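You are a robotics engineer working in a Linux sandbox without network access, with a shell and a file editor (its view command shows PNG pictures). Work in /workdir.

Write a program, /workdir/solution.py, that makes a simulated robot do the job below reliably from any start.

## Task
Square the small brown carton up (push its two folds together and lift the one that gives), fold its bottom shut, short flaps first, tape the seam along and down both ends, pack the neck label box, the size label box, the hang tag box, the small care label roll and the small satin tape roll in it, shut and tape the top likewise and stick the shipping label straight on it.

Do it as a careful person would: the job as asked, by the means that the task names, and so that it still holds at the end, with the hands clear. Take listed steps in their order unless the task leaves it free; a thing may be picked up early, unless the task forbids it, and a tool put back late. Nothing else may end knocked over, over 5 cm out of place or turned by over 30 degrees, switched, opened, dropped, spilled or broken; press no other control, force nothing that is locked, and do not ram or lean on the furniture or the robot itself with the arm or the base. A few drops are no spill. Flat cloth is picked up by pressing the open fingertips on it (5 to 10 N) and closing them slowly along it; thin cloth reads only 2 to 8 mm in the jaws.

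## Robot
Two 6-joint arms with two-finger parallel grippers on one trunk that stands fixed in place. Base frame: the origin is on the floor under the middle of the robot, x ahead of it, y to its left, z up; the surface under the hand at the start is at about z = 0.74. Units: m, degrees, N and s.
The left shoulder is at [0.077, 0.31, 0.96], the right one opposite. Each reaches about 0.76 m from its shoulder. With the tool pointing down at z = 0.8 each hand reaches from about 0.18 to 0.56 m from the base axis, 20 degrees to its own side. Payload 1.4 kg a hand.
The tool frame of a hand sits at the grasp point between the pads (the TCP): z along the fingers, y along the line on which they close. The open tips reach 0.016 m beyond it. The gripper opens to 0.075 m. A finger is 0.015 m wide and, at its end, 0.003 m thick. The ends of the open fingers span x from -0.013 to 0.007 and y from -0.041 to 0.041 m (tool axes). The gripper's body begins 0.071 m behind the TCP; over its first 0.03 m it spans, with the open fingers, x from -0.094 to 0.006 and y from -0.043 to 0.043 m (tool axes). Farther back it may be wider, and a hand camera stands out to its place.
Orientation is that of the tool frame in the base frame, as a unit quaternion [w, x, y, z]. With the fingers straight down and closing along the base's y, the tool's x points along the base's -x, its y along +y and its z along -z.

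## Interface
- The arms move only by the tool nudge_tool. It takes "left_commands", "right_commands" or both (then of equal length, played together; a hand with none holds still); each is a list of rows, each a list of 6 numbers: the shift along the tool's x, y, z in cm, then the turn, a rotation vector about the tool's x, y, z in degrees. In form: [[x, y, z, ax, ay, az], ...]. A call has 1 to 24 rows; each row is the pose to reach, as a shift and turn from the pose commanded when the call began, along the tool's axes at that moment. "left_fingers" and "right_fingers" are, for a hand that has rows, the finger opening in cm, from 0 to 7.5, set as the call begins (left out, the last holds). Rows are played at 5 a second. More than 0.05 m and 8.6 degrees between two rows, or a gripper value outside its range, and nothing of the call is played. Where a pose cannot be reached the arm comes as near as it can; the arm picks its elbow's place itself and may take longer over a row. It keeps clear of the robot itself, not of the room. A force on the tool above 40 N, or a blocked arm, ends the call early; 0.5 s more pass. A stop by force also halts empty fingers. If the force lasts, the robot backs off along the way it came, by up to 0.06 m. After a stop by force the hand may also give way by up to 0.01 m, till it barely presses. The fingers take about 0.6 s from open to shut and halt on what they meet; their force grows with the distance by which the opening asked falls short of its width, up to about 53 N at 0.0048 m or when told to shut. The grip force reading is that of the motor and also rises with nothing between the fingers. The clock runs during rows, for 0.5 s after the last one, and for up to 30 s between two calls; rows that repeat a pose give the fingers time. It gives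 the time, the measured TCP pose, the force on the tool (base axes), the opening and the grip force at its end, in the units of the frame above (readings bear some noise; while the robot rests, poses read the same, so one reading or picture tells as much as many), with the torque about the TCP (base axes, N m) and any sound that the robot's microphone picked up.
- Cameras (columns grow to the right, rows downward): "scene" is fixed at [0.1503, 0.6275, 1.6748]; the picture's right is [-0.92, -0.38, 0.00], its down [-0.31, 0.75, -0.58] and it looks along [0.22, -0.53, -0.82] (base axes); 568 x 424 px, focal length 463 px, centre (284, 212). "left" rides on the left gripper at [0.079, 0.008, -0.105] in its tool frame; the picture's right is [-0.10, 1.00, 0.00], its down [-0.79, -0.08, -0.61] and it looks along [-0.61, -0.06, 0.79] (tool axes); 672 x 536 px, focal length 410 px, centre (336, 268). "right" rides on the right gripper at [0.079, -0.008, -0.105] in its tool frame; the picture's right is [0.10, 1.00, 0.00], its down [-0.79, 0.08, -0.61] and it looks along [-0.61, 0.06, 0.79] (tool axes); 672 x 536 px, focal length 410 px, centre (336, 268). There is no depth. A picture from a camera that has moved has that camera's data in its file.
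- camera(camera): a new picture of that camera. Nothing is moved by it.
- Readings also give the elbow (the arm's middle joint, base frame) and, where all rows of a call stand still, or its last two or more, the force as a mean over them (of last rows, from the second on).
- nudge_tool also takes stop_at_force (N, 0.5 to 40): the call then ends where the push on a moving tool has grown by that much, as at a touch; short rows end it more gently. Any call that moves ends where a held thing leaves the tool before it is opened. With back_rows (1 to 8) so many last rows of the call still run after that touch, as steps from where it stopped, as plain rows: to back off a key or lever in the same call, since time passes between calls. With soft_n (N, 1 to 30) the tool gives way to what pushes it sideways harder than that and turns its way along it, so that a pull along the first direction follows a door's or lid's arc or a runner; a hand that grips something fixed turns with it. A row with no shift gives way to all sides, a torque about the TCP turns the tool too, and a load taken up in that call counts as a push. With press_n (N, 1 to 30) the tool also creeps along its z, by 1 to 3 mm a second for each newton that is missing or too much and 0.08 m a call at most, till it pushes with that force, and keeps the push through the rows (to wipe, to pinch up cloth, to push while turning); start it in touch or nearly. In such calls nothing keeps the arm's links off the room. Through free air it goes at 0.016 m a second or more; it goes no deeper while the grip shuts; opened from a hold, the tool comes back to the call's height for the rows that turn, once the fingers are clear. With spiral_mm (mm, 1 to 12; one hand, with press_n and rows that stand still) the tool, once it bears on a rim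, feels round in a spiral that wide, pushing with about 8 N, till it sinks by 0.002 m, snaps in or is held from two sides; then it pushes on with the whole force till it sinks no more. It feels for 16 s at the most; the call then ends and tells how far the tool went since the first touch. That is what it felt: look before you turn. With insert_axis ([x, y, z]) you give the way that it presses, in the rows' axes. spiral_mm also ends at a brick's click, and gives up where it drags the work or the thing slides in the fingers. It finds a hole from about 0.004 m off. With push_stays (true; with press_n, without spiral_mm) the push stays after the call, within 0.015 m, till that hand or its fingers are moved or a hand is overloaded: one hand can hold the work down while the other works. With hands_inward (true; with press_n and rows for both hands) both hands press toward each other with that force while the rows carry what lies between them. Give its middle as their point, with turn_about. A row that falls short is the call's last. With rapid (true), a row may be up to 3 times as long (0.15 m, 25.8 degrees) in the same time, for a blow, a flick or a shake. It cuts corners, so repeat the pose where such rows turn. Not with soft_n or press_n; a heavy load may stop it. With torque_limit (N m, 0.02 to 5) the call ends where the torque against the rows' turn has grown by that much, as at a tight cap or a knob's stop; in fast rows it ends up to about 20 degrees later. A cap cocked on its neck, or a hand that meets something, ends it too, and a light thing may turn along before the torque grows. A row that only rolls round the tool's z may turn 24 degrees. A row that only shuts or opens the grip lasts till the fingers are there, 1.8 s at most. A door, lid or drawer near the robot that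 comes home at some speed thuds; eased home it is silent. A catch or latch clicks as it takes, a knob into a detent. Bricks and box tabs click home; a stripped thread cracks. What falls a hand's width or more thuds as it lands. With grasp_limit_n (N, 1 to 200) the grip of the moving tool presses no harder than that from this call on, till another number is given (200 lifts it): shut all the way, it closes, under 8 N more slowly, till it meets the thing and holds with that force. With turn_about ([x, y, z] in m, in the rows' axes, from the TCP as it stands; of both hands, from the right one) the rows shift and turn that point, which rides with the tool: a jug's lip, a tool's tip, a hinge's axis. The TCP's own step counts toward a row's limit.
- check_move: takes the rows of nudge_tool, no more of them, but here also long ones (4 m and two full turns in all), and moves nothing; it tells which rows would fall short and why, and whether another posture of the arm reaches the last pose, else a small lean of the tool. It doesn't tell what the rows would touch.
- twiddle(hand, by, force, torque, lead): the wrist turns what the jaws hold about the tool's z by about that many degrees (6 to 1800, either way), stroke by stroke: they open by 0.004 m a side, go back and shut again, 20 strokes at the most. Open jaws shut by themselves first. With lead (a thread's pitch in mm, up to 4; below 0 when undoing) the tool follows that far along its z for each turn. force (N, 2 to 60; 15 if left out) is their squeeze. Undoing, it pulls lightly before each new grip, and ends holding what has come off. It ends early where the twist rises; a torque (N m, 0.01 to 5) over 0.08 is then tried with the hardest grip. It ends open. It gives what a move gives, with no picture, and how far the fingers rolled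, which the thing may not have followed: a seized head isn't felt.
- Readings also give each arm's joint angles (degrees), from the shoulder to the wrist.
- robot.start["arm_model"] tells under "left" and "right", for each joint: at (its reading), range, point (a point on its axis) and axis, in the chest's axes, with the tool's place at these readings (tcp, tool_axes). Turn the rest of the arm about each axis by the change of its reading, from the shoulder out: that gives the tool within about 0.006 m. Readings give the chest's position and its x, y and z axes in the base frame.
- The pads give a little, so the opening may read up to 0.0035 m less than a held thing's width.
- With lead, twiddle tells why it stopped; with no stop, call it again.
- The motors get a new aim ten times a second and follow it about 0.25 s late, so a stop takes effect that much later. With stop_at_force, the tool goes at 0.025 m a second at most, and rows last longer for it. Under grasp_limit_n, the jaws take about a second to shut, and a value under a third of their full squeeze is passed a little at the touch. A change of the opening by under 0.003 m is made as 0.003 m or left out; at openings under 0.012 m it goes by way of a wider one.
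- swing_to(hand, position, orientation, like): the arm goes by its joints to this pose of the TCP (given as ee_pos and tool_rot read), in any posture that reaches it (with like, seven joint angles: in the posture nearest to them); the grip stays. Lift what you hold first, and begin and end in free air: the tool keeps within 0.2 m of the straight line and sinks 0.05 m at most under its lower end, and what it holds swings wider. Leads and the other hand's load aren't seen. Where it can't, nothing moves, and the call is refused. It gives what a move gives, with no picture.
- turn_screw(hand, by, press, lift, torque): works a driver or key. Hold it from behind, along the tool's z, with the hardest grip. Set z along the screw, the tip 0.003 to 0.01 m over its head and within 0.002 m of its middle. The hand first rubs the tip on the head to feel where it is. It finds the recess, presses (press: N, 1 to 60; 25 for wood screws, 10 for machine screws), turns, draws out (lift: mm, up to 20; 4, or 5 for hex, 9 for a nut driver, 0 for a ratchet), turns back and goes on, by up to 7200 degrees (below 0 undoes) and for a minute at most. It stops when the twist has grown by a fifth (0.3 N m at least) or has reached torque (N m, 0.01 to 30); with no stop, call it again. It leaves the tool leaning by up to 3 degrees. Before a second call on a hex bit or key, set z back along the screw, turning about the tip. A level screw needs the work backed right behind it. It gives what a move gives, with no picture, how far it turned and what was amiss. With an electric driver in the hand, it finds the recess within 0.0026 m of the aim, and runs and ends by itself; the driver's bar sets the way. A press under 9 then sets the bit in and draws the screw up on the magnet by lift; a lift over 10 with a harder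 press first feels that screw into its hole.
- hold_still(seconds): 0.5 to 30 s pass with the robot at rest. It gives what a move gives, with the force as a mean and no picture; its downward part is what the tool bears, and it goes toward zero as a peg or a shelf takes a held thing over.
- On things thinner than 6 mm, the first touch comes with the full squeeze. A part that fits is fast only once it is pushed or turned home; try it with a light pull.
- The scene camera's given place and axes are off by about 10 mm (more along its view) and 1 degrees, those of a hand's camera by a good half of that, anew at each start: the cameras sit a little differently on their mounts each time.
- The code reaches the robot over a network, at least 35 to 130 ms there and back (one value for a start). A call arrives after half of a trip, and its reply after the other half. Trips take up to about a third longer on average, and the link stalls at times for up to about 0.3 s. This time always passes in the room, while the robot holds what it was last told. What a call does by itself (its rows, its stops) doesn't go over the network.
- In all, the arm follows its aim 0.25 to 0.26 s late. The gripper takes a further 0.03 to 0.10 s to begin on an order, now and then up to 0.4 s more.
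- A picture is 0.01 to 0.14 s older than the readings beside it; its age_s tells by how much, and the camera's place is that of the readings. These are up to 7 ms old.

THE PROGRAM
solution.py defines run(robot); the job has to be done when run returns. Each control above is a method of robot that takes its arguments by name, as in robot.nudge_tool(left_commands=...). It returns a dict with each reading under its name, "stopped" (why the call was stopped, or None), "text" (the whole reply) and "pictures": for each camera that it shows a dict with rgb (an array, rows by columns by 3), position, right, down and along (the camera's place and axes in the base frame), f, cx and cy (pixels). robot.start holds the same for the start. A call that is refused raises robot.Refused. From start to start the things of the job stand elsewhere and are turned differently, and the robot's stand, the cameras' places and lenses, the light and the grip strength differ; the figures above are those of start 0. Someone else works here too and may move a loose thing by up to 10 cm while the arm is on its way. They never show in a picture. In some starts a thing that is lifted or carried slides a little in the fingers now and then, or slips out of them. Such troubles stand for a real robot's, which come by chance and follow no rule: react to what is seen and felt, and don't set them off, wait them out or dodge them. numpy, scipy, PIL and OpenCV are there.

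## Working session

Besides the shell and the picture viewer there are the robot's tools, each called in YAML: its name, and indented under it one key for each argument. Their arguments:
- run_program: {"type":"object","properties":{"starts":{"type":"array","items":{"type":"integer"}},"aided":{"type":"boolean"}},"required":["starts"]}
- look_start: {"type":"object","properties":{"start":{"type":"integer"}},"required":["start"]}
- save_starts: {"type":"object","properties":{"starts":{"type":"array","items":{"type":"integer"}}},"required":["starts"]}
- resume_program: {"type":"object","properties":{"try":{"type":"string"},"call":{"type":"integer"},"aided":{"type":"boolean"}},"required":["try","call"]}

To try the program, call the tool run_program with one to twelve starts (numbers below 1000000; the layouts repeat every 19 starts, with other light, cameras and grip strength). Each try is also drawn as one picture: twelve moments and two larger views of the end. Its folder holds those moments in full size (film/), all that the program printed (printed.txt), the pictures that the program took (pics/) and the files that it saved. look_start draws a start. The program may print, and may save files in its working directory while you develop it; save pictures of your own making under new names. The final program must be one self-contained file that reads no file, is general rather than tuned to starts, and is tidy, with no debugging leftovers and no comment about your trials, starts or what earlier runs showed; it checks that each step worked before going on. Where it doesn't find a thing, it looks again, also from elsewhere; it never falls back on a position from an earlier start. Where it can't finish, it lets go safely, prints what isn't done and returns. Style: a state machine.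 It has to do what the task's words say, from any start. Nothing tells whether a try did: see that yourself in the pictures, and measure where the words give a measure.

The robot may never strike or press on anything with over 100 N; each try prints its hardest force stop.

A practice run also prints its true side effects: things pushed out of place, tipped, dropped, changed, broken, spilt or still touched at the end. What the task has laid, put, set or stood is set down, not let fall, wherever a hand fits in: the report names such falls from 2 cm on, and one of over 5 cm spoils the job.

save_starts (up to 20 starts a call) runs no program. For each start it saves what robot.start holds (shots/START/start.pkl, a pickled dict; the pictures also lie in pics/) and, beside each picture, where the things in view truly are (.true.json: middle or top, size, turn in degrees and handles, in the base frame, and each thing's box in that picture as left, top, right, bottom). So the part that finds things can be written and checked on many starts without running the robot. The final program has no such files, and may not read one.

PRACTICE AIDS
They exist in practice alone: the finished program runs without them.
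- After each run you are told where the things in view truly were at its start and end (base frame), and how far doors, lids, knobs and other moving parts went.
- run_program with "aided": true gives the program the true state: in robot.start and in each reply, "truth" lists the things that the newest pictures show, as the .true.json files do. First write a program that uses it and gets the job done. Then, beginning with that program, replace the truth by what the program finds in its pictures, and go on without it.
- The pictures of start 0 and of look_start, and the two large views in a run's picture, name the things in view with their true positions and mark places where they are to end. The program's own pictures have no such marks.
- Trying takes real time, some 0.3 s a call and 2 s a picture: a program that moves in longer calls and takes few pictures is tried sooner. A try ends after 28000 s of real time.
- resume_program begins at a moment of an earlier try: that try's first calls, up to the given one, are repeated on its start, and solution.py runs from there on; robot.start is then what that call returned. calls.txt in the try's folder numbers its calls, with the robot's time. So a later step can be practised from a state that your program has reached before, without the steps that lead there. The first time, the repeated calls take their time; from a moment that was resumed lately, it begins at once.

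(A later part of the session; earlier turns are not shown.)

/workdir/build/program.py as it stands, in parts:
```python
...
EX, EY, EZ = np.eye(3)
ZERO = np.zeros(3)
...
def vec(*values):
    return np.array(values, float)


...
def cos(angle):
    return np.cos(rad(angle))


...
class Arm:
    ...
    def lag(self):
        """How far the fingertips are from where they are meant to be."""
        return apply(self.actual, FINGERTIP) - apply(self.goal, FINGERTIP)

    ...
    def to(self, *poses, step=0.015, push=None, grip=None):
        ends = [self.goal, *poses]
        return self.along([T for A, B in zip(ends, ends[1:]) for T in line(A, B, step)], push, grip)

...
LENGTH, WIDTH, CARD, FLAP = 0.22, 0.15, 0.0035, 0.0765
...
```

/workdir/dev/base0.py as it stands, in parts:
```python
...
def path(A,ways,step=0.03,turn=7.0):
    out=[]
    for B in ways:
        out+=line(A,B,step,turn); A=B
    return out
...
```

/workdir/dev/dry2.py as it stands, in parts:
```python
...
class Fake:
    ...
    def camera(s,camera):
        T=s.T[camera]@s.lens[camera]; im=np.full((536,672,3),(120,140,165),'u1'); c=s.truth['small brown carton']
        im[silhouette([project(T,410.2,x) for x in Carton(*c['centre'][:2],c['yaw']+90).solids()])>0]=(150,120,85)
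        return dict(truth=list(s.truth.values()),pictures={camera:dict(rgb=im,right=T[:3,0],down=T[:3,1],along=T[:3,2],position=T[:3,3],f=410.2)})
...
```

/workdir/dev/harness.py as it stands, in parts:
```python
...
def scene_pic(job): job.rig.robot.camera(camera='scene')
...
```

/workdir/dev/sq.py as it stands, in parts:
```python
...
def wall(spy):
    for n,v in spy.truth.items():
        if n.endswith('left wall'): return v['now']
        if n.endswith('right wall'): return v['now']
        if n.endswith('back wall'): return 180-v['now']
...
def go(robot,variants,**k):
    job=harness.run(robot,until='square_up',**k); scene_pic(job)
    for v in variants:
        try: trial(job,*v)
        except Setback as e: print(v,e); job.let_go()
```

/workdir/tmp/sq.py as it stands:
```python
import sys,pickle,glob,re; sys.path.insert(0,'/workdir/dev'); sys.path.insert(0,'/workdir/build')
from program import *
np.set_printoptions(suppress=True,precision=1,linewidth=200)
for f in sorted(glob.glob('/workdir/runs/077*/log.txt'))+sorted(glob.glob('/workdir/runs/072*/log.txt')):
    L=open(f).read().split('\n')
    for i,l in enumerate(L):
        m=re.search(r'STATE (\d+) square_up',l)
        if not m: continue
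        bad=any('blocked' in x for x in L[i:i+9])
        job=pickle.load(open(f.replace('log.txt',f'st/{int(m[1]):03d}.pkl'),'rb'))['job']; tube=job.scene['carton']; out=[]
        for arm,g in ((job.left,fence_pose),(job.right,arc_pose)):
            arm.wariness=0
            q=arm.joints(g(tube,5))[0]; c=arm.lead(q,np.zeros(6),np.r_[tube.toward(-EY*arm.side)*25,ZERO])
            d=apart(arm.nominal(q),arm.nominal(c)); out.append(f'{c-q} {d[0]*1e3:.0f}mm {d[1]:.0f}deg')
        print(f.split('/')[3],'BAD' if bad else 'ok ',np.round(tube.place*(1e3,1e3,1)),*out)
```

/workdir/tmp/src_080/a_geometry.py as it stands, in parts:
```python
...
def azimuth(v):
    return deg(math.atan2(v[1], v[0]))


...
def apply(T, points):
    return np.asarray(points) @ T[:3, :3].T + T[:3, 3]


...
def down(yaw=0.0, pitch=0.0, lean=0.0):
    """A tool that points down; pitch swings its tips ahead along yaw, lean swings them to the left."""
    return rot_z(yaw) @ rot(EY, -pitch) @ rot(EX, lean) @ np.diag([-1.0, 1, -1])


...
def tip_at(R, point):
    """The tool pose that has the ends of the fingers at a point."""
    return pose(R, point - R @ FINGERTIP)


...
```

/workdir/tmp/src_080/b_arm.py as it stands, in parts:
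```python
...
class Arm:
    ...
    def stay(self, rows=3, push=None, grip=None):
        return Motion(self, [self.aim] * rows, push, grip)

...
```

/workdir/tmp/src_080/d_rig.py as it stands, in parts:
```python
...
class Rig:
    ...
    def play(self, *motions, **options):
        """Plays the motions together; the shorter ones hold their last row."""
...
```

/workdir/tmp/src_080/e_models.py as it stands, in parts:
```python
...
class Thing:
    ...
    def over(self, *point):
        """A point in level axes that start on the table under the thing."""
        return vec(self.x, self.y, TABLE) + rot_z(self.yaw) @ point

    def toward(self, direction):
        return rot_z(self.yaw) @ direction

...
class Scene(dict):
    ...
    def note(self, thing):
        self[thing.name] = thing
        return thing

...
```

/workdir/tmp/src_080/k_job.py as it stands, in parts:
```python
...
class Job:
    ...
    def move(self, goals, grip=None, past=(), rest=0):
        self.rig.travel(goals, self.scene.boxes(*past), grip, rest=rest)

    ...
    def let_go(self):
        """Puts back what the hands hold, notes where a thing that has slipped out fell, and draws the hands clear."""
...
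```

resume_program:
  try: "080_start0"
  call: 106
  aided: true

```text
start 0: the program ran to its end; ended at 486 s after 241 calls; force stops 0; side effects: none; picture: runs/082_start0/film.png
truly, at the start (base frame, m): small brown carton middle [0.391, -0.098, 0.742], turned -87.0 degrees; neck label box middle [0.6, -0.098, 0.757], turned 15.0 degrees; small brown carton inside top [0.347, -0.1, 0.818], turned -87.0 degrees; size label box middle [0.469, 0.23, 0.755], turned -1.0 degrees; hang tag box middle [0.553, 0.065, 0.758], turned -7.0 degrees; small care label roll middle [0.398, 0.107, 0.756], turned 32.0 degrees; small satin tape roll middle [0.622, 0.155, 0.756], turned -75.0 degrees; shipping label middle [0.736, -0.398, 0.815], turned -77.0 degrees; small brown carton back bottom flap middle [0.31, -0.252, 0.751], turned to 0.0 degrees (shut 90.0, open 0.0); small brown carton back wall middle [0.399, -0.248, 0.751], turned to 178.0 degrees (shut 90.0, open 0.0); small brown carton front bottom flap middle [0.303, -0.103, 0.742], turned to 0.0 degrees (shut 90.0, open 0.0); small brown carton left bottom flap middle [0.305, -0.067, 0.748], turned to 0.0 degrees (shut 90.0, open 0.0); small brown carton left wall middle [0.39, -0.063, 0.748], turned to 2.0 degrees (shut 90.0, open 0.0); small brown carton back top flap middle [0.488, -0.243, 0.751], turned to 0.0 degrees (shut 90.0, open 0.0); small brown carton front top flap middle [0.48, -0.094, 0.742], turned to 0.0 degrees (shut 90.0, open 0.0); small brown carton left top flap middle [0.475, -0.059, 0.748], turned to 0.0 degrees (shut 90.0, open 0.0)
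truly, at the end (base frame, m): small brown carton middle [0.469, 0.01, 0.742], turned -92.0 degrees; neck label box middle [0.67, 0.236, 0.757], turned -36.0 degrees; small brown carton inside top [0.424, 0.011, 0.818], turned -92.0 degrees; size label box middle [0.502, 0.296, 0.755], turned -60.0 degrees; hang tag box middle [0.382, 0.321, 0.758], turned 34.0 degrees; small care label roll middle [0.646, 0.06, 0.756], turned 39.0 degrees; small satin tape roll middle [0.622, 0.155, 0.756], turned -75.0 degrees; shipping label middle [0.736, -0.398, 0.815], turned -77.0 degrees; small brown carton right wall middle [0.462, -0.176, 0.744], turned to 2.0 degrees (shut 90.0, open 0.0); small brown carton left wall middle [0.47, 0.045, 0.748], turned to 2.0 degrees (shut 90.0, open 0.0); small brown carton left top flap middle [0.555, 0.042, 0.748], turned to 0.0 degrees (shut 90.0, open 0.0); small brown carton back wall middle [0.463, -0.14, 0.751], turned to 178.0 degrees (shut 90.0, open 0.0); small brown carton left bottom flap middle [0.385, 0.048, 0.748], turned to 0.0 degrees (shut 90.0, open 0.0); small brown carton right bottom flap middle [0.377, -0.172, 0.744], turned to 0.0 degrees (shut 90.0, open 0.0); small brown carton back top flap middle [0.552, -0.143, 0.751], turned to 0.0 degrees (shut 90.0, open 0.0); small brown carton back bottom flap middle [0.374, -0.137, 0.751], turned to 0.0 degrees (shut 90.0, open 0.0)
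truly, parts that move: small brown carton back bottom flap turns from 90 (shut) to 0 (open) degrees: 0 at the start, 0 to 0 on the way, 0 at the end; small brown carton back wall turns from 90 (shut) to 0 (open) degrees: 178 at the start, 174.6 to 178 on the way, 178 at the end; small brown carton front bottom flap turns from 90 (shut) to 0 (open) degrees: 0 at the start, 0 to 0.1 on the way, 0.1 at the end; small brown carton left bottom flap turns from 90 (shut) to 0 (open) degrees: 0 at the start, 0 to 0 on the way, 0 at the end; small brown carton left wall turns from 90 (shut) to 0 (open) degrees: 2 at the start, 2 to 5.4 on the way, 2 at the end; small brown carton back top flap turns from 90 (shut) to 0 (open) degrees: 0 at the start, 0 to 0 on the way, 0 at the end; small brown carton front top flap turns from 90 (shut) to 0 (open) degrees: 0 at the start, 0 to 0.1 on the way, 0 at the end; small brown carton left top flap turns from 90 (shut) to 0 (open) degrees: 0 at the start, 0 to 0 on the way, 0 at the end
end 8 square_up 0
-13 1 -8 1 z0.1,-0.0 7:2.0/0 10:2.0/1 13:2.0/0 16:2.0/1 19:2.0/0 22:2.0/0 z1.7,1.0 rest 2.0 2.0
-26 3.5 -8 1 z-0.2,-0.3 7:2.0/0 10:2.0/0 13:2.0/0 16:2.0/1 19:2.0/0 22:2.0/0 z1.2,-0.7 rest 2.0 2.0
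-26 3.5 26 9 z-0.7,-2.2 7:2.0/1 10:2.0/1 13:2.0/1 16:2.0/1 19:2.0/1 22:5.1/0 z1.0,0.1 rest 2.0 2.0
-26 1.5 -8 1 z-0.7,-0.5 7:2.0/1 10:2.0/1 13:2.0/1 16:2.0/0 19:2.0/0 22:3.6/0 z0.9,-3.1 rest 2.0 2.0
-13 1 26 9 z0.2,-1.8 7:2.0/1 10:2.0/1 13:2.0/1 16:2.0/1 19:2.1/1 22:5.4/0 z1.5,0.4 rest 2.0 2.0
-26 3.5 26 11 z0.1,-2.1 7:2.0/1 10:2.0/1 13:2.6/1 16:4.9/0 z1.1,-0.7 rest 2.0 2.0
-26 3.5 26 7 z-1.4,-2.7 7:2.0/1 10:2.0/1 13:2.0/1 16:2.0/1 19:2.0/2 22:2.0/2 z-0.1,0.1 rest 2.0 2.0
-26 5 -8 1 z-0.6,-0.1 7:2.0/0 10:2.0/0 13:2.0/1 16:2.0/0 19:2.0/0 22:2.0/0 z1.2,-0.4 rest 2.0 2.0
-26 3.5 5 9 z-1.1,-4.1 7:2.0/1 10:2.0/1 13:2.0/1 16:2.0/1 19:2.0/1 22:2.0/1 z1.5,-1.6 rest 2.0 2.0
-13 1 -8 1 z0.1,-0.4 7:2.0/0 10:2.0/0 13:2.0/1 16:2.0/0 19:2.0/0 22:2.0/0 z1.5,-0.3 rest 2.0 2.0
```

```bash
cd /workdir && cat > solution.py <<'EOF'
import sys; sys.path.insert(0,'/workdir/dev')
import sq
def run(robot): sq.go(robot,[(-26,1.5,26,11),(-26,1.5,26,12.5),(-26,1.5,26,14),(-26,0,26,12.5),(-13,1,26,12.5),(-26,3.5,26,12.5),(-26,5.5,26,12.5),(-26,1.5,18,12.5),(-26,1.5,35,12.5),(-26,1.5,26,9.5),(-26,1.5,26,15.5),(-26,1.5,26,17)],resume=('080_start0',8))
EOF
```

```text
(no output)
```

resume_program:
  try: "080_start0"
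  call: 106
  aided: true

```text
start 0: the program ran to its end; ended at 500 s after 249 calls; force stops 0; side effects: none; picture: runs/083_start0/film.png
truly, at the start (base frame, m): small brown carton middle [0.391, -0.098, 0.742], turned -87.0 degrees; neck label box middle [0.6, -0.098, 0.757], turned 15.0 degrees; small brown carton inside top [0.347, -0.1, 0.818], turned -87.0 degrees; size label box middle [0.469, 0.23, 0.755], turned -1.0 degrees; hang tag box middle [0.553, 0.065, 0.758], turned -7.0 degrees; small care label roll middle [0.398, 0.107, 0.756], turned 32.0 degrees; small satin tape roll middle [0.622, 0.155, 0.756], turned -75.0 degrees; shipping label middle [0.736, -0.398, 0.815], turned -77.0 degrees; small brown carton back bottom flap middle [0.31, -0.252, 0.751], turned to 0.0 degrees (shut 90.0, open 0.0); small brown carton back wall middle [0.399, -0.248, 0.751], turned to 178.0 degrees (shut 90.0, open 0.0); small brown carton front bottom flap middle [0.303, -0.103, 0.742], turned to 0.0 degrees (shut 90.0, open 0.0); small brown carton left bottom flap middle [0.305, -0.067, 0.748], turned to 0.0 degrees (shut 90.0, open 0.0); small brown carton left wall middle [0.39, -0.063, 0.748], turned to 2.0 degrees (shut 90.0, open 0.0); small brown carton back top flap middle [0.488, -0.243, 0.751], turned to 0.0 degrees (shut 90.0, open 0.0); small brown carton front top flap middle [0.48, -0.094, 0.742], turned to 0.0 degrees (shut 90.0, open 0.0); small brown carton left top flap middle [0.475, -0.059, 0.748], turned to 0.0 degrees (shut 90.0, open 0.0)
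truly, at the end (base frame, m): small brown carton middle [0.447, -0.148, 0.742], turned -82.0 degrees; neck label box middle [0.67, 0.236, 0.757], turned -36.0 degrees; small brown carton inside top [0.403, -0.155, 0.818], turned -82.0 degrees; size label box middle [0.502, 0.296, 0.755], turned -60.0 degrees; hang tag box middle [0.382, 0.321, 0.758], turned 34.0 degrees; small care label roll middle [0.646, 0.06, 0.756], turned 39.0 degrees; small satin tape roll middle [0.622, 0.155, 0.756], turned -75.0 degrees; shipping label middle [0.736, -0.398, 0.815], turned -77.0 degrees; small brown carton right wall middle [0.473, -0.332, 0.744], turned to 2.0 degrees (shut 90.0, open 0.0); small brown carton back wall middle [0.468, -0.297, 0.751], turned to 178.0 degrees (shut 90.0, open 0.0); small brown carton right bottom flap middle [0.389, -0.343, 0.744], turned to 0.1 degrees (shut 90.0, open 0.0); small brown carton right top flap middle [0.557, -0.319, 0.744], turned to 0.0 degrees (shut 90.0, open 0.0); small brown carton back bottom flap middle [0.38, -0.309, 0.751], turned to 0.1 degrees (shut 90.0, open 0.0); small brown carton back top flap middle [0.556, -0.284, 0.751], turned to 0.1 degrees (shut 90.0, open 0.0); small brown carton left wall middle [0.442, -0.113, 0.748], turned to 2.0 degrees (shut 90.0, open 0.0); small brown carton left top flap middle [0.526, -0.101, 0.748], turned to 0.0 degrees (shut 90.0, open 0.0)
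truly, parts that move: small brown carton back bottom flap turns from 90 (shut) to 0 (open) degrees: 0 at the start, 0 to 0.1 on the way, 0.1 at the end; small brown carton back wall turns from 90 (shut) to 0 (open) degrees: 178 at the start, 173.7 to 178 on the way, 178 at the end; small brown carton front bottom flap turns from 90 (shut) to 0 (open) degrees: 0 at the start, 0 to 0.1 on the way, 0.1 at the end; small brown carton left bottom flap turns from 90 (shut) to 0 (open) degrees: 0 at the start, 0 to 0 on the way, 0 at the end; small brown carton left wall turns from 90 (shut) to 0 (open) degrees: 2 at the start, 2 to 6.3 on the way, 2 at the end; small brown carton back top flap turns from 90 (shut) to 0 (open) degrees: 0 at the start, 0 to 0.1 on the way, 0.1 at the end; small brown carton front top flap turns from 90 (shut) to 0 (open) degrees: 0 at the start, 0 to 0 on the way, 0 at the end; small brown carton left top flap turns from 90 (shut) to 0 (open) degrees: 0 at the start, 0 to 0 on the way, 0 at the end
end 8 square_up 0
-26 1.5 26 11 z-0.5,-1.1 7:2.0/1 10:2.0/1 13:2.0/1 16:5.0/0 z0.7,1.0 rest 2.0 2.0
-26 1.5 26 12.5 z-0.4,-1.7 7:2.0/1 10:2.0/1 13:2.0/1 16:5.2/0 z0.5,0.4 rest 2.0 2.0
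-26 1.5 26 14 z0.0,-1.4 7:2.0/1 10:2.0/2 13:2.0/0 16:2.0/0 19:2.0/0 22:2.0/0 z35.1,34.7 rest 2.0 2.0
-26 0 26 12.5 z2.0,-1.2 7:2.0/1 10:2.0/2 13:2.0/0 16:2.0/0 19:2.0/0 22:2.0/0 z37.0,33.0 rest 2.0 2.0
-13 1 26 12.5 z0.3,-2.5 7:2.0/1 10:2.0/2 13:3.3/1 16:6.1/0 z1.9,0.7 rest 2.0 2.0
-26 3.5 26 12.5 z-1.3,-2.4 7:2.0/1 10:2.2/1 13:3.5/1 16:6.3/0 z0.3,1.4 rest 2.0 2.0
-26 5.5 26 12.5 z-1.1,-2.4 7:2.0/1 10:2.0/1 13:3.3/1 16:6.1/0 z0.3,0.6 rest 2.0 2.0
-26 1.5 18 12.5 z-0.0,-2.5 7:2.0/1 10:2.0/1 13:3.7/1 z1.4,-1.1 rest 2.0 2.0
-26 1.5 35 12.5 z-0.2,-2.2 7:2.0/1 10:2.0/1 13:2.5/1 16:6.1/0 z1.0,1.8 rest 2.0 2.0
-26 1.5 26 9.5 z-0.4,-2.1 7:2.0/1 10:2.0/1 13:2.0/1 16:2.0/1 19:2.0/1 22:6.2/0 z1.6,2.6 rest 2.0 2.0
-26 1.5 26 15.5 z-0.3,-1.8 7:2.0/1 10:2.0/0 13:2.0/0 16:2.0/0 19:2.0/0 22:2.0/0 z40.7,32.9 rest 2.0 2.0
-26 1.5 26 17 z-0.6,-3.3 7:2.0/0 10:2.0/0 13:2.0/0 16:2.0/0 19:2.0/0 22:2.0/0 z47.6,35.1 rest 2.0 2.0
```

```bash
cd /workdir && cat >> dev/sq.py <<'EOF'
def cage(job,ll,lz,rl,w,forces=(7,10,13,16,19),lift=.008):
    spy=job.rig.robot; left,right=job.arms; tube=job.carton; w/=1000
    T=spy.truth['small brown carton']; c=apply(spy.to_world,vec(*T['centre'])); tube=replace(tube,x=c[0],y=c[1],yaw=T['yaw']+90+azimuth(spy.to_world[:3,0])); job.scene.note(tube)
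    inward={arm:tube.toward(-EY*arm.side) for arm in job.arms}
    def P_(arm,z,out=0):
        if arm is left: return tip_at(down(tube.yaw,0,ll),tube.over(0,LENGTH/2+.003+out,z/1000))
        R=down(tube.yaw,0,rl); return tip_at(R,tube.over(0,-LENGTH/2-WIDTH-out,.0122+z/1000)-R@EY*w/2+tube.toward(EY)*w*cos(rl))
    out0={left:.011,right:w/2}
    job.move({arm:P_(arm,30,out0[arm]) for arm in job.arms},0.0)
    job.play(*(arm.to(P_(arm,0,out0[arm]),step=.012,grip=w*(arm is right)) for arm in job.arms))
    job.play(*(arm.stay(2,-3.5*EZ) for arm in job.arms))
    floor={arm:1000*np.clip(arm.lag[2],-.004,.004) for arm in job.arms}; Z={left:lz+floor[left],right:floor[right]}
    job.play(*(arm.to(P_(arm,Z[arm]),step=.004,push=[2*inward[arm]-EZ]) for arm in job.arms))
    job.play(*(arm.stay(2,4*inward[arm]-EZ) for arm in job.arms))
    out=[f'fl{floor[left]:.1f},{floor[right]:.1f} z{1000*left.lag[2]:.1f},{1000*right.lag[2]:.1f} w{1000*right.width:.1f}']
    for F in forces:
        job.play(*(arm.stay(3,F*inward[arm]-EZ*(arm is left)) for arm in job.arms))
        if F==forces[0]: spy.camera(camera='right'); scene_pic(job)
        job.play(left.stay(1),right.to(P_(right,Z[right]+1000*lift),step=.003))
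        a=wall(spy); out.append(f'{F}:{a:.1f}/{spy.truth["small brown carton"]["tilt"]}')
        if a>3.5: break
        job.play(left.stay(1),right.to(P_(right,Z[right]),step=.004))
    out.append(f'z{1000*left.lag[2]:.1f},{1000*right.lag[2]:.1f} w{1000*right.width:.1f}')
    job.play(*(arm.stay(4,ZERO) for arm in job.arms))
    job.play(*(arm.to(P_(arm,Z[arm]+15,.01),P_(arm,50,.02)) for arm in job.arms))
    print(ll,lz,rl,w*1000,*out)
def go2(robot,variants,**k):
    job=harness.run(robot,until='square_up',**k); scene_pic(job)
    for v in variants:
        try: cage(job,*v)
        except Setback as e: print(v,e); job.let_go()
EOF
cat > solution.py <<'EOF'
import sys; sys.path.insert(0,'/workdir/dev')
import sq
def run(robot): sq.go2(robot,[(-26,2,14,16),(-13,1,14,16),(-26,2,18,16),(-26,2,10,16),(-26,2,22,16),(-26,2,7,16),(-26,0,14,16),(-26,4,14,16),(-26,2,18,13)],resume=('080_start0',8))
EOF
```

```text
(no output)
```

resume_program:
  try: "080_start0"
  call: 106
  aided: true

```text
start 0: the program ran to its end; ended at 423 s after 212 calls; force stops 0; side effects: none; picture: runs/084_start0/film.png
truly, at the start (base frame, m): small brown carton middle [0.391, -0.098, 0.742], turned -87.0 degrees; neck label box middle [0.6, -0.098, 0.757], turned 15.0 degrees; small brown carton inside top [0.347, -0.1, 0.818], turned -87.0 degrees; size label box middle [0.469, 0.23, 0.755], turned -1.0 degrees; hang tag box middle [0.553, 0.065, 0.758], turned -7.0 degrees; small care label roll middle [0.398, 0.107, 0.756], turned 32.0 degrees; small satin tape roll middle [0.622, 0.155, 0.756], turned -75.0 degrees; shipping label middle [0.736, -0.398, 0.815], turned -77.0 degrees; small brown carton back bottom flap middle [0.31, -0.252, 0.751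], turned to 0.0 degrees (shut 90.0, open 0.0); small brown carton back wall middle [0.399, -0.248, 0.751], turned to 178.0 degrees (shut 90.0, open 0.0); small brown carton front bottom flap middle [0.303, -0.103, 0.742], turned to 0.0 degrees (shut 90.0, open 0.0); small brown carton left bottom flap middle [0.305, -0.067, 0.748], turned to 0.0 degrees (shut 90.0, open 0.0); small brown carton left wall middle [0.39, -0.063, 0.748], turned to 2.0 degrees (shut 90.0, open 0.0); small brown carton back top flap middle [0.488, -0.243, 0.751], turned to 0.0 degrees (shut 90.0, open 0.0); small brown carton front top flap middle [0.48, -0.094, 0.742], turned to 0.0 degrees (shut 90.0, open 0.0); small brown carton left top flap middle [0.475, -0.059, 0.748], turned to 0.0 degrees (shut 90.0, open 0.0)
truly, at the end (base frame, m): small brown carton middle [0.475, 0.028, 0.742], turned -96.0 degrees; neck label box middle [0.67, 0.236, 0.757], turned -36.0 degrees; small brown carton inside top [0.431, 0.032, 0.818], turned -96.0 degrees; size label box middle [0.502, 0.296, 0.755], turned -60.0 degrees; hang tag box middle [0.382, 0.321, 0.758], turned 34.0 degrees; small care label roll middle [0.646, 0.06, 0.756], turned 39.0 degrees; small satin tape roll middle [0.622, 0.155, 0.756], turned -75.0 degrees; shipping label middle [0.736, -0.398, 0.815], turned -77.0 degrees; small brown carton left wall middle [0.479, 0.063, 0.748], turned to 2.0 degrees (shut 90.0, open 0.0); small brown carton right wall middle [0.455, -0.156, 0.744], turned to 2.0 degrees (shut 90.0, open 0.0); small brown carton left top flap middle [0.563, 0.054, 0.748], turned to 0.0 degrees (shut 90.0, open 0.0); small brown carton left bottom flap middle [0.394, 0.072, 0.748], turned to 0.0 degrees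 (shut 90.0, open 0.0); small brown carton back wall middle [0.459, -0.121, 0.751], turned to 178.0 degrees (shut 90.0, open 0.0); small brown carton right bottom flap middle [0.371, -0.147, 0.744], turned to 0.2 degrees (shut 90.0, open 0.0); small brown carton right top flap middle [0.54, -0.165, 0.744], turned to 0.1 degrees (shut 90.0, open 0.0); small brown carton back bottom flap middle [0.371, -0.112, 0.751], turned to 0.0 degrees (shut 90.0, open 0.0)
truly, parts that move: small brown carton back bottom flap turns from 90 (shut) to 0 (open) degrees: 0 at the start, 0 to 0 on the way, 0 at the end; small brown carton back wall turns from 90 (shut) to 0 (open) degrees: 178 at the start, 175.8 to 178 on the way, 178 at the end; small brown carton front bottom flap turns from 90 (shut) to 0 (open) degrees: 0 at the start, 0 to 0.1 on the way, 0.1 at the end; small brown carton left bottom flap turns from 90 (shut) to 0 (open) degrees: 0 at the start, 0 to 0 on the way, 0 at the end; small brown carton left wall turns from 90 (shut) to 0 (open) degrees: 2 at the start, 2 to 4.2 on the way, 2 at the end; small brown carton back top flap turns from 90 (shut) to 0 (open) degrees: 0 at the start, 0 to 0 on the way, 0 at the end; small brown carton front top flap turns from 90 (shut) to 0 (open) degrees: 0 at the start, 0 to 0 on the way, 0 at the end; small brown carton left top flap turns from 90 (shut) to 0 (open) degrees: 0 at the start, 0 to 0 on the way, 0 at the end
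end 8 square_up 0
-26 2 14 16.0 fl-0.1,-4.0 z1.1,-0.2 w16.1 7:2.0/1 10:2.0/1 13:2.0/1 16:3.0/2 19:3.1/2 z1.6,1.2 w17.5
-13 1 14 16.0 fl-0.8,-4.0 z0.7,0.3 w15.7 7:2.0/1 10:2.0/1 13:2.0/1 16:2.4/2 19:3.3/2 z1.3,1.7 w17.5
-26 2 18 16.0 fl0.3,-4.0 z1.6,0.0 w16.1 7:2.0/2 10:2.0/2 13:2.0/2 16:2.0/2 19:4.1/2 z3.7,0.4 w17.5
-26 2 10 16.0 fl0.5,-4.0 z0.7,0.1 w15.7 7:2.0/2 10:2.0/2 13:2.0/2 16:2.0/2 19:2.0/2 z4.0,1.4 w17.5
-26 2 22 16.0 fl0.5,-4.0 z2.0,0.1 w16.1 7:2.0/1 10:2.0/1 13:2.0/1 16:2.0/2 19:2.0/1 z4.8,1.6 w17.5
-26 2 7 16.0 fl0.7,-4.0 z1.7,0.2 w16.1 7:2.0/2 10:2.0/2 13:2.0/2 16:2.0/2 19:2.0/2 z5.6,0.8 w17.5
-26 0 14 16.0 fl0.1,-4.0 z1.3,0.3 w16.1 7:2.0/1 10:2.0/1 13:2.0/1 16:3.3/2 19:3.6/2 z2.7,-1.3 w17.5
-26 4 14 16.0 fl0.5,-4.0 z-1.2,-0.0 w16.1 7:2.0/1 10:2.0/2 13:2.0/2 16:3.3/2 19:3.3/2 z2.4,1.1 w17.5
-26 2 18 13.0 fl0.4,-4.0 z0.6,0.3 w13.3 7:2.0/1 10:2.0/1 13:2.0/2 16:4.2/2 z2.0,0.1 w14.3
```

```bash
cd /workdir && wc -l src/*.py && ls runs | tail -20
```

```text
   179 src/a_geometry.py
   207 src/b_arm.py
   163 src/c_planning.py
   137 src/d_rig.py
   249 src/e_models.py
   159 src/f_vision.py
   247 src/g_fitting.py
   231 src/h_eyes.py
   294 src/i_handling.py
   271 src/j_layout.py
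   560 src/k_job.py
  2697 total
077_start13
077_start17
077_start2
077_start4
077_start6
077_start8
078_start6
079_start6
080_start0
080_start10
080_start11
080_start14
080_start3
080_start5
080_start7
080_start9
081_start0
082_start0
083_start0
084_start0
```

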